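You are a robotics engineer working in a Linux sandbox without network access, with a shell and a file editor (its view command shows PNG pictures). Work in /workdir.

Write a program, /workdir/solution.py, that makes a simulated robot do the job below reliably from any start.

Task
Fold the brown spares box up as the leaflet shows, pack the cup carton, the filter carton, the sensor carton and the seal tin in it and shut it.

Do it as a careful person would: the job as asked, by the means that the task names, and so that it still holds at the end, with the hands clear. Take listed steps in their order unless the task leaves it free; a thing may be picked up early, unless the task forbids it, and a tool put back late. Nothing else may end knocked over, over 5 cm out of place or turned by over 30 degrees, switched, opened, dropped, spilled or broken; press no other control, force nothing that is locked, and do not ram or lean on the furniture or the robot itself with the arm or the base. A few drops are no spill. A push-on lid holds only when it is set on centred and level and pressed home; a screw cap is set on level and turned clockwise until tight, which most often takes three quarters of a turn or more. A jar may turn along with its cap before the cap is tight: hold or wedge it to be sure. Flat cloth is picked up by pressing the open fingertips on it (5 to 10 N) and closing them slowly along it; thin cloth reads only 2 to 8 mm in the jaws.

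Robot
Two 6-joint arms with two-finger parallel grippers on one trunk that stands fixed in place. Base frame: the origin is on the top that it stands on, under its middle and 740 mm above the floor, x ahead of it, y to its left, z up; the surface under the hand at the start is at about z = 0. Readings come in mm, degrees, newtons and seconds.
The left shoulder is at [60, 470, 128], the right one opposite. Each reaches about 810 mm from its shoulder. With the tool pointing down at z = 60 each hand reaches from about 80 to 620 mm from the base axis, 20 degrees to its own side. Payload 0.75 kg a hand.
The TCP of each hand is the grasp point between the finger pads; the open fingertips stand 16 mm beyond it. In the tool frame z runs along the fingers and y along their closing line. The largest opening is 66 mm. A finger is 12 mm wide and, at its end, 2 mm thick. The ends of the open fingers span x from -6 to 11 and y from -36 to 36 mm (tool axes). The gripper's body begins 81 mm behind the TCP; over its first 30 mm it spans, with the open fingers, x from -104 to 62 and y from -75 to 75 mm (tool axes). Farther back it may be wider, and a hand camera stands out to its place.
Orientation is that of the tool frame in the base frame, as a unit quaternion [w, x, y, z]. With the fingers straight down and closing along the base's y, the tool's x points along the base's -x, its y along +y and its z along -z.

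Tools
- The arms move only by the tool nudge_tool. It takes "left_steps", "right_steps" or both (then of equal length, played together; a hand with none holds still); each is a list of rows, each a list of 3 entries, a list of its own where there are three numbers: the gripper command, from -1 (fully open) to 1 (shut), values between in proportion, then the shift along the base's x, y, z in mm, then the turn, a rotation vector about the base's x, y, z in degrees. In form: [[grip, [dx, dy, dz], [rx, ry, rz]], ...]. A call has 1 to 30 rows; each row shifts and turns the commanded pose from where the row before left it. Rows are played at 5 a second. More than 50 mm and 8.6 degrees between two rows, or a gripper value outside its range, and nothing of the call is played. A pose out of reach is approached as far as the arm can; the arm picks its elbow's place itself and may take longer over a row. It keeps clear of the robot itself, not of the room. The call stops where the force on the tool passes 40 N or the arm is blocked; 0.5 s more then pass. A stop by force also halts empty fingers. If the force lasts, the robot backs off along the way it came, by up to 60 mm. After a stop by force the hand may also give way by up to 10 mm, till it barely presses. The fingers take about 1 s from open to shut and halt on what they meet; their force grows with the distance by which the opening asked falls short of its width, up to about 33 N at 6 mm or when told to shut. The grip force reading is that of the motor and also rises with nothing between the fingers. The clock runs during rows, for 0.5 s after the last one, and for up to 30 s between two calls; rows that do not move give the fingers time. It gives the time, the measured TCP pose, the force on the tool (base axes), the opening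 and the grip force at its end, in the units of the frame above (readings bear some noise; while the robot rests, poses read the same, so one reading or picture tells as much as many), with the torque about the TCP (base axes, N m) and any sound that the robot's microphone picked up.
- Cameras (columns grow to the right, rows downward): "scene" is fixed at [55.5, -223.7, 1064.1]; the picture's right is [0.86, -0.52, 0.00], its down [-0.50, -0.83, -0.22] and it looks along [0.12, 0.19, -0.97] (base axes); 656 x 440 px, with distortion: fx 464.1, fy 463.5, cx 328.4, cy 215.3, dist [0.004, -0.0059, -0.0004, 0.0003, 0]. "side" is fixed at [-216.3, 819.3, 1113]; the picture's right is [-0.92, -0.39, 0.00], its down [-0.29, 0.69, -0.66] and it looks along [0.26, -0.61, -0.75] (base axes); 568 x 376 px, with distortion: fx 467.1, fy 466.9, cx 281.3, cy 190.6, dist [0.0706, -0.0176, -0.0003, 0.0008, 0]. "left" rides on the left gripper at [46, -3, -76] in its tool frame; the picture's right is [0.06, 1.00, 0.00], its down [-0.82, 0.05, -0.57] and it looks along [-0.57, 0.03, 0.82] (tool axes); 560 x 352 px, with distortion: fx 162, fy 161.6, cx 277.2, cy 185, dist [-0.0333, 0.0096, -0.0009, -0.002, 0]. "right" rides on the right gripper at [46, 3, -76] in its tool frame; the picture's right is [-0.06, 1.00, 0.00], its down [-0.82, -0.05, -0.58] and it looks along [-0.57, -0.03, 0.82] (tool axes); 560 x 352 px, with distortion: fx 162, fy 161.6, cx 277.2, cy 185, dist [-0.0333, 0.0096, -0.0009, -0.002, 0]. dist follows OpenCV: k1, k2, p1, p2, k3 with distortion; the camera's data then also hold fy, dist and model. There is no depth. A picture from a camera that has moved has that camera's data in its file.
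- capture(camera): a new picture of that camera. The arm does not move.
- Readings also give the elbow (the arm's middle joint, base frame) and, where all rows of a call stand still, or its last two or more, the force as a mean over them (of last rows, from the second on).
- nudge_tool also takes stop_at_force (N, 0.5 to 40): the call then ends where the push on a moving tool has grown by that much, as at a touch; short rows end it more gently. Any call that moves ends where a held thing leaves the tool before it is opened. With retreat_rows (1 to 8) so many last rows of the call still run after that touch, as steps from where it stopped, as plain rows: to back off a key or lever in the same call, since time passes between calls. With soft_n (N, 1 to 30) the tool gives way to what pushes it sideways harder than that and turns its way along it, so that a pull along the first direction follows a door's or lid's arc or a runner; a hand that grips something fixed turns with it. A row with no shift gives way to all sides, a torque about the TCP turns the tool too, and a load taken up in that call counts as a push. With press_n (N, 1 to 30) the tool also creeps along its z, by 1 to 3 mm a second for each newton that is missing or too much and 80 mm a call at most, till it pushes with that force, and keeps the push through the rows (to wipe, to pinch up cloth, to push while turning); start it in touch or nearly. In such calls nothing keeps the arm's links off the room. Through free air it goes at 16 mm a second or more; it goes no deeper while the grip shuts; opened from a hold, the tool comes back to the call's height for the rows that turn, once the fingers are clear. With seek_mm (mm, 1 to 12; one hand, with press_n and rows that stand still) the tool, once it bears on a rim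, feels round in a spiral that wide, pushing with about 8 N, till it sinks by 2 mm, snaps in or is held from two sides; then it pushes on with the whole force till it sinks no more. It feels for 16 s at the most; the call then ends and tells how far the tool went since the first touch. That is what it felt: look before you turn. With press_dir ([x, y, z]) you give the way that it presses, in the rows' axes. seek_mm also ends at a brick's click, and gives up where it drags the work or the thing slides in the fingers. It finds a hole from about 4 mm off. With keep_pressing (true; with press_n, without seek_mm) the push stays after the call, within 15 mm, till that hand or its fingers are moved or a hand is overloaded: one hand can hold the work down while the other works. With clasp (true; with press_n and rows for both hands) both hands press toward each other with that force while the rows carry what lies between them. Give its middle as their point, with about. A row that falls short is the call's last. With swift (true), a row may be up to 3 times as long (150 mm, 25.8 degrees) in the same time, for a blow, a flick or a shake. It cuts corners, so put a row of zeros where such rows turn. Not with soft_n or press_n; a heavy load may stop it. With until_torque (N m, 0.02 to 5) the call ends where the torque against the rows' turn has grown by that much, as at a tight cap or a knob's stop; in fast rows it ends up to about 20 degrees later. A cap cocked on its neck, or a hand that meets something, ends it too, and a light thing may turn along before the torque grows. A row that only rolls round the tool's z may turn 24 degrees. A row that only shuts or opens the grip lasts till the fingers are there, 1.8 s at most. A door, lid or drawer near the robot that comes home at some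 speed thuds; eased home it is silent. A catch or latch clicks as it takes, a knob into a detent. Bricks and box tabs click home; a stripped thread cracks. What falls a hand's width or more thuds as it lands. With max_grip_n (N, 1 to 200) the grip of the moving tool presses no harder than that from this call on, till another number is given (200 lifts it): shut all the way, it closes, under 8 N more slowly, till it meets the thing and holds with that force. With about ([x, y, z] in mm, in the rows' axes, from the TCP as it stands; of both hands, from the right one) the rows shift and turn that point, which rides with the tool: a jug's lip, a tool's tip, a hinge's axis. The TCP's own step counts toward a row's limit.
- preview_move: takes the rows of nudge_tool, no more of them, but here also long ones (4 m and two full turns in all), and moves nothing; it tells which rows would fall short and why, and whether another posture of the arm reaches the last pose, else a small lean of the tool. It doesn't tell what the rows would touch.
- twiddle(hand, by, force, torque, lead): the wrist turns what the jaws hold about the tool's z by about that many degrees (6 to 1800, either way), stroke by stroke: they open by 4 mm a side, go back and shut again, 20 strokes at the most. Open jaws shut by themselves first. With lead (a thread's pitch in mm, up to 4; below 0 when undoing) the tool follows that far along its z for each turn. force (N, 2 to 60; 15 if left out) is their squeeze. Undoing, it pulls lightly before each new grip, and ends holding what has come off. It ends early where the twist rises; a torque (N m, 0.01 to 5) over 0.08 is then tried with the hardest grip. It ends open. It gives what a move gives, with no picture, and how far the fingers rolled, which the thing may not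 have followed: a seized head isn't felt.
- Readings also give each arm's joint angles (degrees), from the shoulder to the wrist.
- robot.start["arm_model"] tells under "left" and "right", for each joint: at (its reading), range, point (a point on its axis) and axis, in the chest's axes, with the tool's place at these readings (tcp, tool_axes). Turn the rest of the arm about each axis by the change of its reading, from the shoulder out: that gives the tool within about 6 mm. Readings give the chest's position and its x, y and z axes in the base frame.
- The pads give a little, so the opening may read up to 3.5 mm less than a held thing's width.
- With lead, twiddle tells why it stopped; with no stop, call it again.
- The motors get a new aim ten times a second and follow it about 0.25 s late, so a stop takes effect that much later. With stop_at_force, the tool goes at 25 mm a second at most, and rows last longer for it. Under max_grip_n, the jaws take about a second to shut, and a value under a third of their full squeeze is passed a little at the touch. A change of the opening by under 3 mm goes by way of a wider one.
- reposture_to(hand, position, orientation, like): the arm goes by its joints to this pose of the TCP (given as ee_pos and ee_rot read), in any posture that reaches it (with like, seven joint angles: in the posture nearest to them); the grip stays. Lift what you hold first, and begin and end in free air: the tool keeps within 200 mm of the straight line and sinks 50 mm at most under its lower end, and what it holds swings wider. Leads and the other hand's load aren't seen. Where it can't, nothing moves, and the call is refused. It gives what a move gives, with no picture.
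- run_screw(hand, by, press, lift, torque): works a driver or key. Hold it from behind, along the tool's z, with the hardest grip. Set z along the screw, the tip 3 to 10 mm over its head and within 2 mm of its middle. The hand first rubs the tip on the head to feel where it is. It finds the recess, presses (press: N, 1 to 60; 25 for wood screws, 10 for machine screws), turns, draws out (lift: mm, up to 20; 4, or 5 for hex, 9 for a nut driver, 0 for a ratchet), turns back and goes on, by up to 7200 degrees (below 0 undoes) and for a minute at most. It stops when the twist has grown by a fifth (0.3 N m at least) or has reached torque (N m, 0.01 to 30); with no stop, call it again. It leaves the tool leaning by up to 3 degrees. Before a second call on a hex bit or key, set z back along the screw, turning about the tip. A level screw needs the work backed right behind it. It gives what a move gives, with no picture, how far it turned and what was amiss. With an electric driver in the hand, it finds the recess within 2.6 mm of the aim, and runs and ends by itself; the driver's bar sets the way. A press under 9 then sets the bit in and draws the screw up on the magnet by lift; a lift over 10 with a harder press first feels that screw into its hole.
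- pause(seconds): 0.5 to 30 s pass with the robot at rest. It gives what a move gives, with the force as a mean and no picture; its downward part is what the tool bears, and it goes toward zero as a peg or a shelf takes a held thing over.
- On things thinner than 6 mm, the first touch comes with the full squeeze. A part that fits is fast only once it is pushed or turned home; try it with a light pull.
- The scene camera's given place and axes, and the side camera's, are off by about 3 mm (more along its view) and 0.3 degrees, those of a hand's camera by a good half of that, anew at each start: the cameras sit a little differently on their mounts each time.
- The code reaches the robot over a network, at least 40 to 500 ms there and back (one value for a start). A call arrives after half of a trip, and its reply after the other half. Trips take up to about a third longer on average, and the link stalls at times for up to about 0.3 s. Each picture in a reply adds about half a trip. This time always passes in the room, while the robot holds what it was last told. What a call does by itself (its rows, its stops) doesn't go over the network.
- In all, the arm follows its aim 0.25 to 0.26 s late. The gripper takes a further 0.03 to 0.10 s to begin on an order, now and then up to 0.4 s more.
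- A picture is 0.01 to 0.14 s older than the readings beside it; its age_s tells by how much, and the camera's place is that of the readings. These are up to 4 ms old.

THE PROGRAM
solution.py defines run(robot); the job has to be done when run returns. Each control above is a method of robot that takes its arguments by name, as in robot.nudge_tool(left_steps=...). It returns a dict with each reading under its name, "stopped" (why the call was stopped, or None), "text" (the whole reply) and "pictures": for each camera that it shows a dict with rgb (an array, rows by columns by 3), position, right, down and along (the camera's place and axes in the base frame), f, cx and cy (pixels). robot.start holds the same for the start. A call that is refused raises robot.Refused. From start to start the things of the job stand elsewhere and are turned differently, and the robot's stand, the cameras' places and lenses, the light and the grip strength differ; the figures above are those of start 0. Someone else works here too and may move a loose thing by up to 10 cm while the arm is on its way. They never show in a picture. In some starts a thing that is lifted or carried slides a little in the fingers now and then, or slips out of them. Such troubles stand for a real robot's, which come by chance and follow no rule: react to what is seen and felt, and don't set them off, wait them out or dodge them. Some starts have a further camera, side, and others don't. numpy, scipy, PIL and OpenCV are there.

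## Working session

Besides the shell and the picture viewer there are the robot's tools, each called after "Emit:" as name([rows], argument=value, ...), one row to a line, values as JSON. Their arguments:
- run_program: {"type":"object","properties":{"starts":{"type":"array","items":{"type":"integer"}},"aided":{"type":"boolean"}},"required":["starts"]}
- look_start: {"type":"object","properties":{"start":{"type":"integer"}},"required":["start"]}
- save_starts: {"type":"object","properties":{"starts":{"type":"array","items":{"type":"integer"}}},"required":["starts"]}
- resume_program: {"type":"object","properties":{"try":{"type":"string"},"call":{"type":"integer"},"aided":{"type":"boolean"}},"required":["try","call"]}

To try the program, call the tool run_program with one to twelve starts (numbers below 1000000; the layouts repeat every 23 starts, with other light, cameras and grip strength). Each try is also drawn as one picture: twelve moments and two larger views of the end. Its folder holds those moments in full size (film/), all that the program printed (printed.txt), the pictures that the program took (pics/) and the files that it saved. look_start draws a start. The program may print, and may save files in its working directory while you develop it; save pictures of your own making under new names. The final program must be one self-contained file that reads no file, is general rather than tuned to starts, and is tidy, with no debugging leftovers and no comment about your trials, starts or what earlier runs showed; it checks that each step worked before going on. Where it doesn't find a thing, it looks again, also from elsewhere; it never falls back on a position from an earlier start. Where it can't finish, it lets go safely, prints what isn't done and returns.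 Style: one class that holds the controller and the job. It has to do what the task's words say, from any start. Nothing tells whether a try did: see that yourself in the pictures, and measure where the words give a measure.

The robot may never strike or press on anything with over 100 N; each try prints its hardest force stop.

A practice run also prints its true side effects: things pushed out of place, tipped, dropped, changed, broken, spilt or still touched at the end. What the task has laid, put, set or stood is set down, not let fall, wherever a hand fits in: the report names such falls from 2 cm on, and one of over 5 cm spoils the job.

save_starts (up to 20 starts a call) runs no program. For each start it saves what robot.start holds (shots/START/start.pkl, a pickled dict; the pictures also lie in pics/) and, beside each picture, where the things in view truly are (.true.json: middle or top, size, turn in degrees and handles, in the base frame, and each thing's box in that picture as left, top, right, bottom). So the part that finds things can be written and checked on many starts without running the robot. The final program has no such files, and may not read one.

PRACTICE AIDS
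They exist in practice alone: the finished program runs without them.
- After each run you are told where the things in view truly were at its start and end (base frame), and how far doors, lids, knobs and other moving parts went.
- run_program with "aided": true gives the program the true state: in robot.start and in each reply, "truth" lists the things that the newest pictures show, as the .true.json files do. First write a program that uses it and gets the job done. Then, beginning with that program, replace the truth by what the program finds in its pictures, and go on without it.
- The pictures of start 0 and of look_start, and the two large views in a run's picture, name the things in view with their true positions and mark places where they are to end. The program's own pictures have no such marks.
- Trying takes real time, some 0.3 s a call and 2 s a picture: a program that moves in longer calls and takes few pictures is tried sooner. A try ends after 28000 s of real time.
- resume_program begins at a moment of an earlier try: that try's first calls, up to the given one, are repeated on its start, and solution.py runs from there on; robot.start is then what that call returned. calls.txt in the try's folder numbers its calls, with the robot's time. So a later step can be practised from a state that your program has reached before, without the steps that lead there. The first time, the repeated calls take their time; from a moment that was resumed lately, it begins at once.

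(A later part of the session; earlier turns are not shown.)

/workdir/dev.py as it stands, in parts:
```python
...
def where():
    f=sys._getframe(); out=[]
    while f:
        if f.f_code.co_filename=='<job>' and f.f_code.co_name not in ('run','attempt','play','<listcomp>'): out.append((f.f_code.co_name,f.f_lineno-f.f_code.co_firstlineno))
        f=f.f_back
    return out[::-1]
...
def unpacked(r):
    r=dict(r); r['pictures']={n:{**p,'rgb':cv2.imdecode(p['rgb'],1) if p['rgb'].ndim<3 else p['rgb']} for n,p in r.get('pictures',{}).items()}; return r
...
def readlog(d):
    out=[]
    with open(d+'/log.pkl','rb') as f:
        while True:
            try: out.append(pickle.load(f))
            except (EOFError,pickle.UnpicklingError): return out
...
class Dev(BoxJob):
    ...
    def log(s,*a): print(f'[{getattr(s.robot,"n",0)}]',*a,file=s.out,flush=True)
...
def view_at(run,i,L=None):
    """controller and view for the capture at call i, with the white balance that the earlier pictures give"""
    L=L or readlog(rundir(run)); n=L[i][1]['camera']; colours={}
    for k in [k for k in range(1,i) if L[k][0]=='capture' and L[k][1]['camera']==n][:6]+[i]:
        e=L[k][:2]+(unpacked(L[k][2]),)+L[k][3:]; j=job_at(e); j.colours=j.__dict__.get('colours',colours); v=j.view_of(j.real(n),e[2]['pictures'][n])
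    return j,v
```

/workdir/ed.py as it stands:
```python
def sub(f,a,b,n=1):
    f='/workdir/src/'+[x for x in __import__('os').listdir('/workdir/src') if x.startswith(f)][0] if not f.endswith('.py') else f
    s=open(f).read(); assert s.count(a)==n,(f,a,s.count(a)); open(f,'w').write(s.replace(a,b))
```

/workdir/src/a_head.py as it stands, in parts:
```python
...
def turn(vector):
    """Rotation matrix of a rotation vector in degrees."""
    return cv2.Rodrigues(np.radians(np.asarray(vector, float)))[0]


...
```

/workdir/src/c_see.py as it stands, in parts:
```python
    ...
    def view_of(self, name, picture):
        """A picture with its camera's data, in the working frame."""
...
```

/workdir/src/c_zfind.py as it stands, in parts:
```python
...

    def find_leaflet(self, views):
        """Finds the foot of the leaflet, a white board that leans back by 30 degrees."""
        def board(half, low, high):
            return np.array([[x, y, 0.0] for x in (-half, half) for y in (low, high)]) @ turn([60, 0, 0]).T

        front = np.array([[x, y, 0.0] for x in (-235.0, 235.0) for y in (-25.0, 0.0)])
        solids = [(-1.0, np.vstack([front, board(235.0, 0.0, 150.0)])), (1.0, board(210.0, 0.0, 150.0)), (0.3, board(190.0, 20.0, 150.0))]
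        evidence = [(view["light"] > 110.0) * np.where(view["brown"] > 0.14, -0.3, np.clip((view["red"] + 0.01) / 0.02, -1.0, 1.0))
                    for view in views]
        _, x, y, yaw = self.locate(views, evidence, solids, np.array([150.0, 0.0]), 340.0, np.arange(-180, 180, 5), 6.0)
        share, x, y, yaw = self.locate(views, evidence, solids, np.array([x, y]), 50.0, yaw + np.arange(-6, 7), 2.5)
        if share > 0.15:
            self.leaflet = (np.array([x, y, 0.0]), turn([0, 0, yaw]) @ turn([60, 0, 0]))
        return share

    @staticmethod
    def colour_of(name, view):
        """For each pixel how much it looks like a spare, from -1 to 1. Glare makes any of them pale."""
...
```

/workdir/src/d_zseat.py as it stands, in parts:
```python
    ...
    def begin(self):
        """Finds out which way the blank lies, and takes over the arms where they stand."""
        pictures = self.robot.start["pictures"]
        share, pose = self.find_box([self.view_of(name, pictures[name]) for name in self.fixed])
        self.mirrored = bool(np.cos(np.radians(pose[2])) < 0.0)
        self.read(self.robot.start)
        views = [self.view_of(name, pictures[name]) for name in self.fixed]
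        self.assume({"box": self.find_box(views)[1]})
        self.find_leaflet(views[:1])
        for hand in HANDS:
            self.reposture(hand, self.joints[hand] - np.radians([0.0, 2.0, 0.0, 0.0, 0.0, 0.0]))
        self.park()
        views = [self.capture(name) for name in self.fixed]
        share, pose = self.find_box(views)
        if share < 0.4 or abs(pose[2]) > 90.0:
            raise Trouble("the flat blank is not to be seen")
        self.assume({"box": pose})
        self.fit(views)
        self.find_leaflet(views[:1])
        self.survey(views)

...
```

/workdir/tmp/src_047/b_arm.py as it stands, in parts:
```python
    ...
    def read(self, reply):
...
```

View /workdir/tmp/a.png

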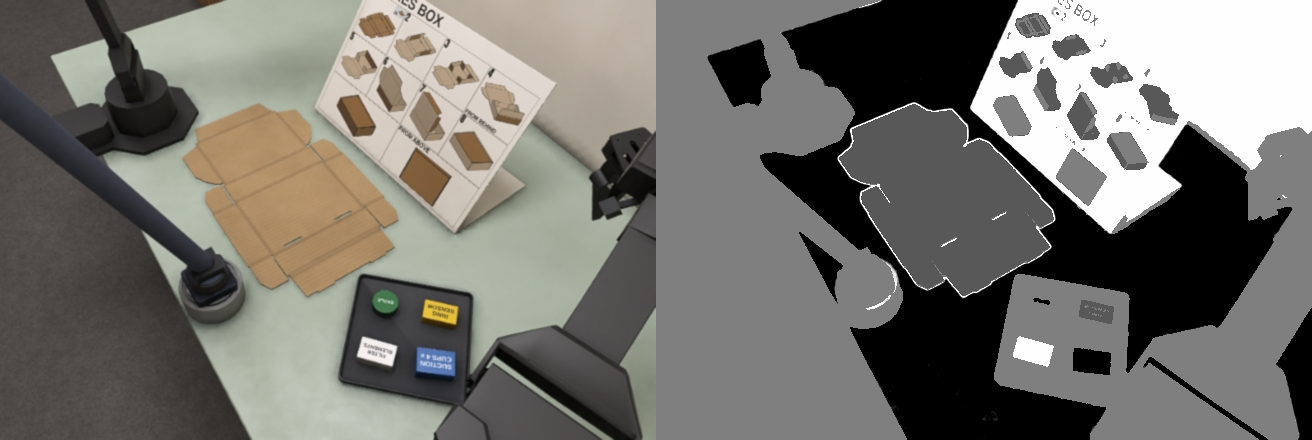

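```bash
cd /workdir; cat > tmp/e.py <<'E'
from ed import sub
s=open('src/c_zfind.py').read()
a=s.index('    def find_leaflet(self'); b=s.index('    @staticmethod\n    def colour_of')
s=s[:a]+'''    def find_leaflet(self, view):
        """Finds the foot of the leaflet, a white board with brown figures that leans back by 30 degrees."""
        def board(half, low, high):
            return np.array([[x, y, 0.0] for x in (-half, half) for y in (low, high)]) @ turn([60, 0, 0]).T

        front = np.array([[x, y, 0.0] for x in (-235.0, 235.0) for y in (-25.0, 0.0)])
        solids = [(-1.0, np.vstack([front, board(235.0, 0.0, 150.0)])), (1.0, board(210.0, 0.0, 150.0)), (0.3, board(190.0, 20.0, 150.0))]
        figures = cv2.erode(np.uint8(view["card"] > 0), np.ones((5, 5)))
        near_figure = np.clip(2.0 - cv2.distanceTransform(1 - figures, cv2.DIST_L2, 3) / (0.07 * view["focus"][0]), 0.0, 1.0)
        white = np.minimum(np.maximum((view["red"] + 0.01) / 0.02, -1.0), near_figure)
        evidence = [(view["light"] > 110.0) * np.where(view["brown"] > 0.14, -0.3, white)]
        _, x, y, yaw = self.locate([view], evidence, solids, np.array([150.0, 0.0]), 340.0, np.arange(-180, 180, 5), 6.0)
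        share, x, y, yaw = self.locate([view], evidence, solids, np.array([x, y]), 50.0, yaw + np.arange(-6, 7), 2.5)
        self.log("leaflet", round(share, 2), x, y, yaw)
        if share > 0.15:
            self.leaflet = (np.array([x, y, 0.0]), turn([0, 0, yaw]) @ turn([60, 0, 0]))

'''+s[b:]
open('src/c_zfind.py','w').write(s)
sub('d_zseat','self.find_leaflet(views[:1])','self.find_leaflet(views[0])',2)
E
python3 -c "import sys; sys.path.insert(0,'.'); exec(open('tmp/e.py').read())"
cat > tmp/a.py <<'E'
from dev import *
def test(j,v,T):
    loc=j.locate; res=[]
    def locate(*a):
        r=loc(*a); res.append(r)
        if len(res)==1: res.append(loc(*a,lambda p:np.linalg.norm(p-r[1:3],axis=2)>170))
        return r
    j.locate=locate; j.log=lambda *a:0; j.find_leaflet(v); lf=j.leaflet; mid=lf[0]+lf[1]@[0,152,0]
    return f"{res[2][0]:.2f}/{res[1][0]:.2f} "+(f"{(mid[:2]-np.array(T['centre'][:2])*[1,-1 if j.mirrored else 1]).round().astype(int)}" if T else str(mid.round()))
for run in sorted(glob.glob('runs/04[67]_*')):
    L=readlog(run); T=([t for i,e in enumerate(L) for t in e[2].get('truth',[]) if t['name']=='leaflet']+[None])[0]
    i=[i for i in range(1,9) if L[i][0]=='capture'][0]; j,v=view_at('',i,L)
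    j2,_=view_at('',i,L); j2.colours={}; j2.state*=0; v0=j2.view_of('scene',unpacked(L[0][2])['pictures']['scene'])
    print(run[-3:],test(j2,v0,T),'|',test(j,v,T),end=' ;; ')
E
python3 -c "import sys; sys.path.insert(0,'.'); exec(open('tmp/a.py').read())"
```

```text
101 0.74/0.45 [-22 -10] | 0.74/0.44 [-25  -8] ;; 102 0.62/0.68 [-23   7] | 0.65/0.72 [-23   7] ;; 103 0.48/0.43 [-18   5] | 0.75/0.49 [-19   3] ;; 104 0.50/0.33 [-24  -6] | 0.69/0.46 [-23  -3] ;; 105 0.70/0.44 [-16   2] | 0.69/0.39 [-16   2] ;; 106 0.73/0.38 [-16  -4] | 0.73/0.37 [-18  -3] ;; 107 0.70/0.46 [14  6] | 0.69/0.46 [14  6] ;; 108 0.82/0.43 [-31   5] | 0.82/0.41 [-31   5] ;; 109 0.71/0.44 [-17  -2] | 0.71/0.45 [-17  -2] ;; 110 0.76/0.54 [-10   4] | 0.74/0.54 [-10   4] ;; 111 0.72/0.41 [18 -3] | 0.72/0.39 [18 -3] ;; 113 0.75/0.36 [-17  -1] | 0.74/0.32 [-17  -1] ;; 108 0.82/0.43 [-31   5] | 0.82/0.41 [-31   5] ;; 112 0.55/0.45 [-16   2] | 0.74/0.58 [-16  -2] ;; 114 0.70/0.38 [-15  -3] | 0.70/0.38 [-15  -3] ;; 115 0.78/0.45 [-19   4] | 0.78/0.45 [-19   4] ;; 116 0.79/0.46 [-11  -6] | 0.78/0.47 [-11  -6] ;; 117 0.65/0.46 [16 -5] | 0.65/0.43 [18 -5] ;; 118 0.62/0.44 [-16 -10] | 0.73/0.44 [-16 -10] ;; 119 0.70/0.50 [-14   0] | 0.70/0.50 [-14  -2] ;; 120 0.73/0.43 [17  7] | 0.72/0.48 [17  7] ;; 121 0.76/0.40 [-18   4] | 0.75/0.40 [-18   5] ;; 122 0.63/0.50 [-148.  110.  132.] | 0.67/0.50 [-145.  110.  132.] ;; 123 0.50/0.48 [-24  11] | 0.70/0.48 [-22  11] ;; 
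```

```bash
cd /workdir && wc -l src/*.py && cat src/c_zfind.py
```

```text
   153 src/a_head.py
   237 src/b_arm.py
   310 src/c_see.py
    96 src/c_zfind.py
   207 src/d_room.py
   142 src/d_zseat.py
   230 src/e_fold.py
   188 src/f_lid.py
   171 src/g_job.py
  1734 total

    # ------------------------------------------------------------------ finding things

    def locate(self, views, evidence, solids, near, reach, yaws, grain, allowed=None):
        """Where on the table, within reach of a point, solids cover most evidence: (share of a full match, x, y, yaw).

        Solids are (weight, corners) and are painted one over the other as the cameras would see them."""
        def shadows(eye, yaw):
            for weight, corners in solids:
                points = corners @ about(2, np.radians(yaw)).T + [*near, 0.0]
                yield weight, eye[:2] + (points - eye)[:, :2] * eye[2] / np.maximum(eye[2] - points[:, 2:], 0.3 * eye[2]) - near

        scores, full = 0.0, 0.0
        for view, image in zip(views, evidence):
            camera = self.camera(view)
            half = int(max(np.abs(shadow).max() for yaw in yaws for _, shadow in shadows(camera[0], yaw)) / grain) + 2
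            axis = grain * np.arange(-half - int(reach / grain), half + int(reach / grain) + 1)
            ground = np.stack(np.meshgrid(near[0] + axis, near[1] + axis, [0.0]), -1)[:, :, 0]
            plan = self.sample(image, self.project(view, camera, ground), 0.0).astype(np.float32)
            stamps = np.zeros((len(yaws), 2 * half + 1, 2 * half + 1), np.float32)
            for stamp, yaw in zip(stamps, yaws):
                for weight, shadow in shadows(camera[0], yaw):
                    cv2.fillConvexPoly(stamp, cv2.convexHull(np.int32(16 * (shadow / grain + half))), weight, shift=4)
            scores = scores + np.array([cv2.matchTemplate(plan, stamp, cv2.TM_CCORR) for stamp in stamps])
            full = full + np.abs(stamps).sum((1, 2))[:, None, None]
        scores = scores / full
        places = ground[half:-half, half:-half, :2]
        if allowed:
            scores[:, ~allowed(places)] = -1.0
        turned, row, column = np.unravel_index(scores.argmax(), scores.shape)
        return (float(scores.max()), *places[row, column], yaws[turned])

    def find_box(self, views):
        """Looks for the box, in the shape that it is thought to have, all over the table."""
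        panels = [shift + np.array([[*corner, z] for corner in self.outline(name) for z in (0.0, CARD)]) @ rotation.T
                  for name, (shift, rotation) in self.frames(local=True).items()]
        ring = np.array([[-14.0, -14.0, 0.0], [14.0, -14.0, 0.0], [14.0, 14.0, 0.0], [-14.0, 14.0, 0.0]])
        solids = [(-1.0, (panel[:, None] + ring).reshape(-1, 3)) for panel in panels] + [(1.0, panel) for panel in panels]
        evidence = [view["card"] for view in views]
        _, x, y, yaw = self.locate(views, evidence, solids, np.array([180.0, 0.0]), 260.0, np.arange(-180, 180, 5), 5.0)
        share, *pose = self.locate(views, evidence, solids, np.array([x, y]), 30.0, yaw + np.arange(-6, 7), 2.0)
        return share, np.array(pose)

    def find_leaflet(self, view):
        """Finds the foot of the leaflet, a white board with brown figures that leans back by 30 degrees."""
        def board(half, low, high):
            return np.array([[x, y, 0.0] for x in (-half, half) for y in (low, high)]) @ turn([60, 0, 0]).T

        front = np.array([[x, y, 0.0] for x in (-235.0, 235.0) for y in (-25.0, 0.0)])
        solids = [(-1.0, np.vstack([front, board(235.0, 0.0, 150.0)])), (1.0, board(210.0, 0.0, 150.0)), (0.3, board(190.0, 20.0, 150.0))]
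        figures = cv2.erode(np.uint8(view["card"] > 0), np.ones((5, 5)))
        near_figure = np.clip(2.0 - cv2.distanceTransform(1 - figures, cv2.DIST_L2, 3) / (0.07 * view["focus"][0]), 0.0, 1.0)
        white = np.minimum(np.maximum((view["red"] + 0.01) / 0.02, -1.0), near_figure)
        evidence = [(view["light"] > 110.0) * np.where(view["brown"] > 0.14, -0.3, white)]
        _, x, y, yaw = self.locate([view], evidence, solids, np.array([150.0, 0.0]), 340.0, np.arange(-180, 180, 5), 6.0)
        share, x, y, yaw = self.locate([view], evidence, solids, np.array([x, y]), 50.0, yaw + np.arange(-6, 7), 2.5)
        self.log("leaflet", round(share, 2), x, y, yaw)
        if share > 0.15:
            self.leaflet = (np.array([x, y, 0.0]), turn([0, 0, yaw]) @ turn([60, 0, 0]))

    @staticmethod
    def colour_of(name, view):
        """For each pixel how much it looks like a spare, from -1 to 1. Glare makes any of them pale."""
        light, red, green = view["light"], view["red"], view["green"]
        tests = {"cup carton": [(-red - green - np.interp(light, [90.0, 150.0], [0.45, 0.1])) / 0.06, (light - 25.0) / 10.0],
                 "seal tin": [(-red - 0.16) / 0.06, (green + 0.05) / 0.05, (light - 25.0) / 10.0],
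                 "sensor carton": [(green - 1.5 * red - 0.05) / 0.04, (green - np.interp(light, [130.0, 200.0], [0.35, 0.14])) / 0.06, (red + 0.03) / 0.03],
                 "filter carton": [(light - 100.0) / 25.0, (red + 0.07) / 0.02, (red - green + 0.085) / 0.03, (0.09 - green) / 0.04]}
        unlike_table = np.max([(light - 205.0) / 10.0, (0.03 - green) / 0.02, (red + 0.005) / 0.015], 0)
        pale = np.min([(light - 115.0) / 20.0, (0.12 - red - 0.3 * green) / 0.03, unlike_table], 0)
        return np.maximum(np.clip(np.min(tests[name], 0), -1.0, 1.0), np.clip(pale, -1.0, 0.3))

    def find_spare(self, name, view, near, reach, least):
        """Looks for a spare near a point, apart from the others and the leaflet. Notes it if it has this share of a full match."""
        def allowed(places):
            gaps = [np.linalg.norm(places - middle, axis=2) for other, (middle, _) in self.spares.items() if other != name]
            gaps.append(self.off_leaflet(places.reshape(-1, 2) @ np.eye(2, 3)).reshape(places.shape[:2]))
            return np.min(gaps, 0) > 25.0

        def solid(size, margin):
            if name == "seal tin":
                plan = [(size[0] / 2 + margin) * np.array([np.cos(a), np.sin(a)]) for a in np.radians(range(0, 360, 20))]
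            else:
                plan = [(np.array(size[:2]) / 2 + margin) * corner for corner in product((-1, 1), (-1, 1))]
            return np.array([[*corner, z] for corner in plan for z in (TRAY, TRAY + size[2])])

        views, evidence, size = [view], [self.colour_of(name, view)], SPARES[name]
        solids = [(-1.0, solid(size, 8.0)), (1.0, solid(size, 0.0))]
        _, x, y, yaw = self.locate(views, evidence, solids, near, reach, [0] if name == "seal tin" else np.arange(0, 180, 15), 3.0, allowed)
        for _ in range(2):
            share, x, y, yaw = self.locate(views, evidence, solids, np.array([x, y]), 14.0,
                                           [0] if name == "seal tin" else yaw + np.arange(-12, 13, 2), 1.0, allowed)
        self.log("  look for", name, view["name"], round(share, 2), round(x), round(y))
        if share > least:
            self.spares[name] = (np.array([x, y]), yaw)
        return share > least
```

```bash
cd /workdir && cat src/a_head.py && cat build.py && cat mk.py
```

```text
"""Folds the brown spares box as its leaflet shows, packs the four spares in it and shuts it.

Everything is worked out in a frame in which the lid of the flat blank points to the left arm;
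where it points to the right arm, readings, pictures and commands are mirrored.
Box frame: origin under the middle of the floor, x across the box, y toward the lid, z up.
"""
import re
from collections import namedtuple
from contextlib import suppress
from itertools import product

import cv2
import numpy as np
from scipy.ndimage import map_coordinates
from scipy.spatial.distance import cdist
from scipy.spatial.transform import Rotation

HANDS = ("left", "right")
OTHER = {"left": "right", "right": "left"}
SIGN = {"left": -1, "right": 1}
MIRROR = np.diag([1.0, -1.0, 1.0])
FLANGE = np.array([[0.0, 0.0, 1.0], [0.0, 1.0, 0.0], [-1.0, 0.0, 0.0]])
LIMITS = np.radians([[-170, 170], [-50, 66], [24, 174], [-170, 170], [14, 122], [-170, 170]])
ENDS = np.radians([[-173, 173], [-100, 68.5], [5, 176.5], [-173, 173], [-100, 124.5], [-173, 173]])
UPRIGHT = np.radians([0.0, 0.0, 90.0, 0.0, 80.0, 0.0])
REST = np.radians([52.0, -6.0, 84.0, 0.0, 95.0, 0.0])
OPENING = 66.0
TIP = np.array([3.4, 0.0, 16.0])
STIFFNESS = np.array([115.0, 360.0, 290.0, 60.0, 140.0, 30.0])
LAG = np.array([[0.2, -0.05, 0.2, 0.2, 0.2, 0.25], [-0.2, -0.75, -0.95, -0.2, -0.4, -0.1]])

# Balls (x, y, z, radius) in the tool frame that enclose a finger, from its inner face, and the rest of the hand.
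FINGER = np.array([[3, 2, 11, 5], [2, 4, 0, 9], [0, 9, -20, 14], [0, 15, -42, 21], [0, 16, -64, 23]], float)
PALM = np.array([[x, y, -92, 22] for x in (-22, 17) for y in (-57, -20, 20, 57)]
                + [[50, 0, -84, 16], [-60, 0, -118, 30], [-95, 0, -124, 32]]
                + [[0, 0, z, 40] for z in (-130, -165, -200)], float)
CARD = 3.0
TABLE = np.array([175.0, 184.0, 168.0])
SPARES = {"cup carton": (56.0, 38.0, 22.0), "filter carton": (54.0, 34.0, 20.0),
          "sensor carton": (52.0, 32.0, 20.0), "seal tin": (42.0, 42.0, 19.0)}
BERTHS = {"cup carton": (42.0, 25.0), "sensor carton": (42.0, -22.0), "filter carton": (-42.0, 24.0), "seal tin": (-42.0, -21.0)}
TRAY = 4.0
TRIES = 5
LEANS = [(closing, across) for across in (0, 8, 16) for closing in (-1, 1)]

# stage of the work: (best pose of the box, the yaws that it may have)
SEATS = {"flat": ((205.0, 95.0, 0.0), range(-4, 11, 2)), "lid": ((195.0, 0.0, 3.0), range(1, 6))}

# name: (parent, first end of the crease, second end, the rest of the outline), all on the flat blank.
# Going from the first end to the second, the panel lies to the left, so a positive turn lifts it.
PANELS = {
    "floor": (None, (-96.5, -71.5), (96.5, -71.5), [(96.5, 71.5), (-96.5, 71.5)]),
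    "front": ("floor", (97.0, -71.5), (-97.0, -71.5), [(-97.0, -120.0), (97.0, -120.0)]),
    "rim": ("front", (93.5, -120.0), (-93.5, -120.0), [(-93.2, -126.7), (93.2, -126.7)]),
    "inner": ("rim", (93.2, -126.7), (-93.2, -126.7), [(-90.5, -172.0), (90.5, -172.0)]),
    "back": ("floor", (-96.0, 71.5), (96.0, 71.5), [(96.0, 119.5), (-96.0, 119.5)]),
    "lid": ("back", (-92.0, 119.5), (92.0, 119.5), [(92.0, 252.8), (-92.0, 252.8)]),
    "flap": ("lid", (-87.0, 252.8), (87.0, 252.8), [(75.0, 292.5), (-75.0, 292.5)]),
    "side+": ("floor", (96.5, 68.5), (96.5, -68.5), [(144.7, -68.5), (144.7, 68.5)]),
    "front ear+": ("side+", (142.3, -68.5), (100.0, -68.5), [(100.0, -128.3), (132.5, -128.3), (142.3, -107.0)]),
    "back ear+": ("side+", (100.0, 68.5), (142.3, 68.5), [(142.3, 103.0), (133.5, 123.5), (100.0, 123.5)]),
    "wing+": ("lid", (92.0, 244.5), (92.0, 125.5),
              [(101.0, 128.5), (112.0, 139.0), (123.0, 153.0), (132.5, 168.0), (132.5, 229.5)]),
}
PANELS.update({
    name[:-1] + "-": (parent.replace("+", "-"), (-b[0], b[1]), (-a[0], a[1]), [(-x, y) for x, y in rest[::-1]])
    for name, (parent, a, b, rest) in PANELS.items() if name.endswith("+")})
CREASES = [name for name in PANELS if name != "floor"]

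# Layout of the estimated state. An arm: joint offsets, shift and turn of its foot, sag of three
# joints, shift and turn of its camera. A fixed camera: shift and turn. The box: x, y, yaw. (mm, degrees)
SPREAD = {
    "left": [1.0, 1.0, 1.0, 3.0, 2.0, 2.0, 3.0, 3.0, 1.5, 0.4, 0.4, 0.2, 0.3, 0.4, 0.2, 2.0, 1.6, 2.2, 0.2, 0.2, 0.2],
    "scene": [3.0, 3.0, 5.0, 0.35, 0.35, 0.35],
    "box": [100.0, 100.0, 30.0],
}
SPREAD.update(right=SPREAD["left"], side=SPREAD["scene"], **{name: [0.3] for name in CREASES})
WANDER = [0.3] * 6 + [1.0] * 3 + [0.0] * 12
SLOT = {}
for _name, _spread in SPREAD.items():
    _first = sum(len(v) for v in SLOT.values())
    SLOT[_name] = np.arange(_first, _first + len(_spread))


def turn(vector):
    """Rotation matrix of a rotation vector in degrees."""
    return cv2.Rodrigues(np.radians(np.asarray(vector, float)))[0]


def turn_of(matrix):
    """Rotation vector in degrees of a rotation matrix."""
    return Rotation.from_matrix(matrix).as_rotvec(degrees=True)


def about(axis, angle):
    """Rotation matrix about the x, y or z axis (0, 1, 2) by an angle in radians."""
    c, s = np.cos(angle), np.sin(angle)
    if axis == 0:
        return np.array([[1, 0, 0], [0, c, -s], [0, s, c]])
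    if axis == 1:
        return np.array([[c, 0, s], [0, 1, 0], [-s, 0, c]])
    return np.array([[c, -s, 0], [s, c, 0], [0, 0, 1]])


def unit(vector):
    vector = np.asarray(vector, float)
    return vector / (np.linalg.norm(vector, axis=-1, keepdims=True) + 1e-12)


def aim(along, closing):
    """Tool orientation with the fingers along one direction and their closing line nearest another."""
    z = unit(along)
    y = unit(closing - np.dot(closing, z) * z)
    return np.array([np.cross(y, z), y, z]).T


def lean(across, along, closing):
    """Orientation of a tool that points down, its body leaning toward +x and +y by these angles."""
    return aim([-np.tan(np.radians(across)), -np.tan(np.radians(along)), -1.0], np.asarray(closing, float))


Stop = namedtuple("Stop", "point rotation finger opening push", defaults=[(0.0, 0.0, 0.0)])


class Trouble(Exception):
    """A step that cannot be carried out."""


class BoxJob:
    """The controller of both arms, the estimate of where everything is, and the job itself."""

    def __init__(self, robot):
        self.robot = robot
        self.mirrored = False
        spread = np.concatenate([SPREAD[name] for name in SLOT])
        self.state = np.zeros(len(spread))
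        self.cover = np.diag(spread ** 2)
        self.joints, self.width, self.force = {}, {}, {}
        self.order, self.goal = {}, {}
        self.grip = {hand: OPENING for hand in HANDS}
        self.way = {hand: np.zeros(6) for hand in HANDS}
        self.lead = {hand: np.zeros(6) for hand in HANDS}
        self.lag = {hand: LAG.copy() for hand in HANDS}
        self.pushing = {hand: np.zeros(3) for hand in HANDS}
        self.clicks = 0
        self.holding, self.way_down = {}, {}
        self.tries = 0
        self.colours = {}
        self.leaflet = None
        self.spares, self.packed = {}, set()
        self.fixed = [name for name in ("scene", "side") if name in robot.start["pictures"]]
        self.edges = self.edge_points()
        self.read(robot.start)
"""python3 build.py : the self-contained solution.py"""
import glob,re
src=''.join(open(f).read() for f in sorted(glob.glob('/workdir/src/*.py')))
src=''.join(l for l in src.splitlines(True) if not l.strip().startswith('self.log('))
assert 'self.log' not in src
compile(src,'solution.py','exec'); open('/workdir/solution.py','w').write(src); print(len(src.splitlines()),'lines')
"""python3 mk.py ['body of run(robot)' | - ] : dev solution with the sources frozen in"""
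import sys,glob
src=''.join(open(f).read() for f in sorted(glob.glob('/workdir/src/*.py')))
body=sys.argv[1] if len(sys.argv)>1 else 'Dev(robot).run()'
tail=sys.stdin.read() if body=='-' else 'def run(robot):\n    '+body+'\n'
open('/workdir/solution.py','w').write("import os; os.environ['OMP_NUM_THREADS']='1'; os.environ['OPENBLAS_NUM_THREADS']='1'\nFROZEN="+repr(src)+'\n'+open('/workdir/dev.py').read()+'\n'+tail)
compile(open('/workdir/solution.py').read(),'s','exec')
```

```bash
cd /workdir && cat src/d_zseat.py src/g_job.py
```

```text
    # ------------------------------------------------------------------ getting ready

    def begin(self):
        """Finds out which way the blank lies, and takes over the arms where they stand."""
        pictures = self.robot.start["pictures"]
        share, pose = self.find_box([self.view_of(name, pictures[name]) for name in self.fixed])
        self.mirrored = bool(np.cos(np.radians(pose[2])) < 0.0)
        self.read(self.robot.start)
        views = [self.view_of(name, pictures[name]) for name in self.fixed]
        self.assume({"box": self.find_box(views)[1]})
        self.find_leaflet(views[0])
        for hand in HANDS:
            self.reposture(hand, self.joints[hand] - np.radians([0.0, 2.0, 0.0, 0.0, 0.0, 0.0]))
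        self.park()
        views = [self.capture(name) for name in self.fixed]
        share, pose = self.find_box(views)
        if share < 0.4 or abs(pose[2]) > 90.0:
            raise Trouble("the flat blank is not to be seen")
        self.assume({"box": pose})
        self.fit(views)
        self.find_leaflet(views[0])
        self.survey(views)

    def park(self):
        """Swings both arms aside, the one that is farther in first."""
        for hand in sorted(HANDS, key=lambda hand: -self.goal[hand][0]):
            self.withdraw(hand, 20.0)

    def survey(self, views, names=SPARES, least=0.66):
        """Looks for spares all over the table, in one picture after the other."""
        for name in names:
            any(self.find_spare(name, view, np.array([170.0, -170.0]), 320.0, least) for view in views)

    def calibrate(self, hand):
        """Looks at the blank from a few postures, to learn where the hand truly is for its readings."""
        views = []
        for u, tilt, roll in ((0.0, 25, 75), (50.0, 8, 0), (20.0, 20, -75), (20.0, 30, 20)):
            spot = (u, 20.0 - 80.0 * SIGN[hand])
            stop = Stop(np.array([*spot, 125.0]), self.homeward(hand, spot, tilt, 0, roll), 0, OPENING)
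            if len(views) < 3 and self.swept(hand, [stop])[1] > 25.0:
                self.travel(hand, self.posture(hand, stop), OPENING)
                views.append(self.capture(hand))
                self.see_fingers(views[-1])
        self.withdraw(hand, 20.0)
        if not views or self.look() > 10.0:
            raise Trouble("the blank could not be looked at from near by")
        kept = (self.state, self.cover)
        self.fit(views, (30, 22, 15, 10, 6, 4, 3, 2))
        if self.mismatch(views) > 0.04 + 0.02 * self.tries:
            self.state, self.cover = kept
            raise Trouble(f"the {self.real(hand)} hand's pictures do not suit the blank")

    def gaps(self, corners, pose):
        """How far these corners of the box would stay, at a pose, from the pole, the tray and the leaflet."""
        points = corners @ about(2, np.radians(pose[2])).T + [*pose[:2], 0.0]
        gaps = [np.hypot(points[:, 0], points[:, 1]).min() - 50.0]
        gaps += [np.linalg.norm(points[:, :2] - middle, axis=1).min() - 55.0
                 for name, (middle, _) in self.spares.items() if name not in self.packed and not self.in_berth(name)]
        return np.array(gaps + [self.off_leaflet(points).min()])

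    def seat(self, stage):
        """The pose near the best one for a stage of the work that leaves room to the things around."""
        best, yaws = SEATS[stage]
        corners = np.array([[*corner, 0.0] for name in PANELS for corner in self.outline(name)])
        if self.clicks:
            corners = corners[(corners[:, 1] > 69.0) | (np.abs(corners[:, :2]) < [97.0, 72.0]).all(1)]

        def cost(pose):
            return 6.0 * np.square(np.maximum(18.0 - self.gaps(corners, pose), 0.0)).sum() + self.offset(pose, np.array(best)) ** 2

        return min(map(np.array, product(np.arange(175.0, 221.0, 5.0), best[1] + np.arange(-15.0, 21.0, 5.0), yaws)), key=cost)

    def make_room(self, hand, plans):
        """Where all of these plans are cramped, brings the box to the nearest pose that gives one of them room."""
        start, best = self.state[SLOT["box"]].copy(), (0.0, None)
        corners = self.placed(self.frames(local=True))[0]

        def room(pose):
            self.assume({"box": pose})
            return max(self.swept(hand, plan)[1] for plan in plans)

        if room(start) > 4.0:
            return
        shifts = product(range(-24, 25, 12), range(-30, 31, 15), range(-15, 26, 5))
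        for pose in sorted((start + shift for shift in shifts), key=lambda pose: self.offset(pose, start)):
            if best[0] < 16.0 and pose[0] < 222.0 and self.gaps(corners, pose).min() > 6.0 and room(pose - [0, 0, 2.5]) > best[0]:
                best = max(best, (min(room(pose - [0, 0, 2.5]), room(pose + [0, 0, 2.5])), pose), key=lambda entry: entry[0])
        self.assume({"box": start})
        self.log("make_room", start, best)
        if best[1] is not None:
            self.bring_box(best[1], 6.0)

    def slide_blank(self, target):
        """Presses on the blank with both hands and slides it to a pose."""
        start, ways = self.state[SLOT["box"]].copy(), []
        for hand, spots in (("left", product((60.0, 0.0), (220.0, 160.0, 100.0, 50.0))), ("right", product((40.0,), (-150.0, -95.0, -45.0, 0.0)))):
            holds = self.holds(hand, spots, [{}])
            self.assume({"box": target})
            ends = [self.swept(hand, [stop, stop._replace(point=stop.point - 60.0 * stop.rotation[:, 2])])[1] for stop, _, _ in holds]
            self.assume({"box": start})
            ways.append([(stop, balls, min(room, end)) for (stop, balls, room), end in zip(holds, ends) if min(room, end) > 0.0])
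        room, *stops = max(((min(left[2], right[2], self.apart(left[1], right[1]), 15.0) + 0.01 * (left[0].point[1] - right[0].point[1]),
                             left[0], right[0]) for left, right in product(*ways)), key=lambda entry: entry[0], default=(-np.inf,))
        self.log("slide", np.round(room), [stop.point for stop in stops])
        if room < 0.0:
            return
        for hand, stop in zip(HANDS, stops):
            self.hold(hand, stop, 17.0)
        for pose in np.linspace(start, target, int(self.offset(start, target) / 25.0) + 2)[1:]:
            before = [self.place(*stop[:4])[0] for stop in stops]
            self.assume({"box": pose})
            ways = [self.box_pose()[1].T @ unit(self.place(*stop[:4])[0] - old) for stop, old in zip(stops, before)]
            self.move_both(*[stop._replace(push=5.0 * way - [0.0, 0.0, 17.0]) for stop, way in zip(stops, ways)], 6.0)
        for hand in HANDS:
            self.let_go(hand)

    def draw_box(self, target):
        """Pinches the front wall and draws the box to a pose."""
        def plan(closing):
            pinch = Stop(np.array([0.0, -68.2, 28.0]), lean(0, 0, [0, closing, 0]), 0, 0.0)
            return [pinch._replace(point=pinch.point + [0.0, 0.0, 50.0], opening=34.0), pinch._replace(opening=34.0), pinch]

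        self.withdraw("left")
        stops = self.prepare("right", plan)
        self.move("right", stops[1:2], 15.0, True)
        self.move("right", stops[2:] * 4)
        self.check_grip("right", "front wall", 10.0)
        self.assume({"box": target})
        self.move("right", stops[2:], 9.0)
        self.release("right", 34.0)

    def bring_box(self, target, tolerance):
        """Brings the box to a pose, unless it is as near to it as the tolerance."""
        for limit in (tolerance, min(tolerance + 4.0, 11.0), 14.0):
            if self.offset(self.state[SLOT["box"]], target) < limit:
                return
            (self.draw_box if self.clicks else self.slide_blank)(target)
            self.loosen(box=[8.0, 8.0, 4.0])
            self.look("right")
        if self.offset(self.state[SLOT["box"]], target) > 25.0:
            raise Trouble("the box does not slide into place")

    # ------------------------------------------------------------------ packing

    def spot_spare(self, name):
        """Finds a spare afresh. Gives whether the right hand's camera saw it where it was expected, so that no search was needed."""
        expected = self.spares.pop(name, None)
        if expected and self.find_spare(name, self.capture("right"), expected[0], 45.0, 0.4):
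            return True
        self.park()
        views = [self.capture(camera) for camera in self.fixed]
        self.survey(views)
        for spot, roll in product([(0.0, -230.0), (0.0, -40.0)], (0, 90, -90)):
            stop = Stop(np.array([*spot, 170.0]), self.homeward("right", spot, 10, 0, roll), 0, OPENING)
            if name not in self.spares and self.swept("right", [stop])[1] > 15.0:
                self.travel("right", self.posture("right", stop), OPENING)
                views.append(self.capture("right"))
                self.survey(views[-1:], [name])
        for least in (0.55, 0.42):
            self.survey(views, {name} - set(self.spares), least)
        if name not in self.spares:
            raise Trouble(f"the {name} is not to be seen")
        return False

    def packing_plan(self, name, side, start, end, tilt):
        """Picks a spare up across its length or width (side 0, 1) with the jaws at one yaw and sets it in its berth at another."""
        origin, yaw = self.box_pose()
        source, berth = (yaw.T @ ([*self.spares[name][0], 0.0] - origin))[:2], np.array(BERTHS[name])
        width, deep = SPARES[name][side], 6.0 + 0.04 * abs(tilt)

        def at(point, height, angle, opening, back=0.0):
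            rotation = turn([0, 0, angle]) @ turn([0, tilt, 0]) @ turn([180, 0, 0])
            ahead = 4.0 * np.tan(np.radians(tilt)) * turn([0, 0, angle])[:, 0]
            return Stop(np.array([*point, height]) - ahead - back * rotation[:, 2], rotation, 0, min(opening, OPENING))

        via = np.array([max((source[0] + berth[0]) / 2, -10.0), (source[1] + berth[1]) / 2])
        return [at(source, TRAY + deep, start, OPENING, 60.0), at(source, TRAY + deep, start, width + 20.0, 24.0),
                at(source, TRAY + deep, start, width + 20.0), at(source, TRAY + deep, start, width - 12.0),
                at(source, 44.0, start, width - 12.0), at(via, 72.0, (start + end) / 2, width - 12.0), at(berth, 72.0, end, width - 12.0),
                at(berth, CARD + deep - 1.0, end, width - 12.0), at(berth, CARD + deep - 0.5, end, width + 6.0), at(berth, 75.0, end, width + 6.0)]

    def grips(self, name):
        """The ways, as packing_plan takes them, in which a spare can be taken and set down clear of the walls."""
        yaw = (self.spares[name][1] - self.state[SLOT["box"]][2] + 90.0) % 180.0 - 90.0
        if name == "seal tin":
            yaws = [(1, start, end) for end in (-90, 90, -270, 270, 0, -180, 180) for start in range(-180, 180, 45)]
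        else:
            yaws = [(side, yaw + start + 90 - 90 * side, end + 90 - 90 * side) for side in (1, 0) for start in (0, -180) for end in (0, -180, 180, -360)]
        grips = [(side, start, end + skew, tilt) for skew, tilt in [(0, 0), *product((0, -12, 12), (15, -15, 28, -28, 38, -38))]
                 for side, start, end in yaws if abs(end - start) <= 250]

        def clear(grip):
            swept = self.swept("right", self.packing_plan(name, *grip)[8:9])[0]
            return swept and self.off_shapes(swept[0], [{}]) > -7.0

        return list(filter(clear, grips))

    def in_berth(self, name):
        origin, yaw = self.box_pose()
        return np.abs((yaw.T @ ([*self.spares[name][0], 0.0] - origin))[:2] - BERTHS[name]).max() < 12.0

    def pack(self, name):
        """Takes a spare from where it lies and sets it down in its berth in the box."""
        self.withdraw("left", 20.0)
        if name not in self.spares:
            self.spot_spare(name)
        for _ in range(5):
            if self.in_berth(name):
                self.packed.add(name)
                return
            grip = self.choose("right", {grip: self.packing_plan(name, *grip) for grip in self.grips(name)}, (), ())[0]
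            self.let_go("right")
            self.travel("right", self.posture("right", self.packing_plan(name, *grip)[0], True), OPENING)
            before = self.spares[name]
            if self.spot_spare(name) and np.linalg.norm(self.spares[name][0] - before[0]) < 15.0:
                break
        else:
            raise Trouble(f"the {name} is not where it was seen")
        if name != "seal tin":
            grip = (grip[0], grip[1] + (self.spares[name][1] - before[1] + 90.0) % 180.0 - 90.0, *grip[2:])
        stops, width = self.packing_plan(name, *grip), SPARES[name][grip[0]]
        self.move("right", stops[1:2], 12.0, True)
        self.move("right", stops[2:3], 6.0, True)
        self.move("right", stops[3:4] * 5, max_grip_n=22)
        del self.spares[name]
        self.check_grip("right", name, width)
        self.way_down["right"] = stops[6:2:-1]
        self.move("right", stops[4:7], 14.0, again=0)
        self.check_grip("right", name, width)
        if self.look("right") > 20.0:
            self.move("right", stops[6:7], 14.0, again=0)
        self.move("right", [stops[7]._replace(point=stops[7].point + [0.0, 0.0, 26.0])], 10.0, again=0)
        self.move("right", stops[7:8], 4.0, again=0)
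        self.way_down.clear()
        self.move("right", stops[8:9] * 3, max_grip_n=200)
        self.move("right", stops[9:], 12.0, True)
        self.move("right", [stops[9]._replace(opening=OPENING)])
        origin, yaw = self.box_pose()
        self.spares[name] = ((origin + yaw @ [*BERTHS[name], 0.0])[:2], self.state[SLOT["box"]][2])
        self.spot_spare(name)
        if not self.in_berth(name):
            raise Trouble(f"the {name} does not lie in its place")
        self.packed.add(name)

    # ------------------------------------------------------------------ the job

    def back_off(self):
        """Sets down what is lifted, opens both hands and takes them clear of the box."""
        for hand in HANDS:
            with suppress(Trouble, self.robot.Refused):
                self.set_down(hand)
        for hand in HANDS:
            with suppress(Trouble, self.robot.Refused):
                self.let_go(hand)
                balls = self.balls(hand, self.joints[hand], self.width[hand])
                if self.gripping(hand) or min(self.off_card(balls, self.frames()), balls[0][:, 2].min()) < 25.0:
                    self.release(hand, min(self.width[hand] + 16.0, OPENING) if self.clicks else OPENING)
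                self.reposture(hand, self.at_ease(hand))
        self.park()

    def attempt(self, stage, step, arguments, creases):
        """Carries out a step. Where it goes wrong, backs off, looks at everything afresh and tries again."""
        for self.tries in range(TRIES):
            try:
                if self.tries:
                    self.back_off()
                    self.loosen(box=[10.0, 10.0, 4.0])
                    self.look(doubtful=creases)
                    self.survey([self.capture(name) for name in self.fixed])
                if stage:
                    self.bring_box(self.seat(stage), 10.0 if self.tries else 17.0)
                return step(*arguments)
            except (Trouble, self.robot.Refused) as trouble:
                self.log("TROUBLE", trouble)
                if self.tries == TRIES - 1:
                    raise Trouble(str(trouble)) from trouble

    def steps(self):
        """The job in its order: what is to be done, where the box has to be, the method, and the creases that it bends."""
        for hand in HANDS:
            yield "calibrate a hand", None, self.calibrate, (hand,), []
        for sign in "+-":
            yield "fold a side up", "flat", self.fold_side, (sign,), ["side" + sign]
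        for end, sign in product(("back", "front"), "+-"):
            yield f"fold a {end} ear in", "flat", self.fold_ear, (end, sign), [f"{end} ear{sign}"]
        yield "fold and lock the front wall", "flat", self.fold_front, (), ["front", "rim", "inner"]
        yield "raise the back wall", "lid", self.raise_back, (), ["back", "lid", "flap"]
        yield "square the back wall", "lid", self.square_back, (), ["back", "lid"]
        for sign in "-+":
            yield "fold a wing in", None, self.fold_wing, (sign,), ["back", "lid", "wing" + sign]
        yield "fold the flap", "lid", self.fold_flap, (), ["back", "lid", "flap"]
        for name in SPARES:
            yield f"pack the {name}", "lid", self.pack, (name,), []
        yield "shut the lid", "lid", self.shut, (), ["back", "lid", "flap"]

    def run(self):
        undone = list(self.steps())
        try:
            self.begin()
            while undone:
                self.attempt(*undone[0][1:])
                undone.pop(0)
        except (Trouble, self.robot.Refused) as trouble:
            print(f"Stopped, because {trouble}. Not done: {'; '.join(step[0] for step in undone)}.")
        try:
            self.back_off()
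        except (Trouble, self.robot.Refused) as trouble:
            print(f"The hands could not be taken clear: {trouble}.")


def run(robot):
    BoxJob(robot).run()
```

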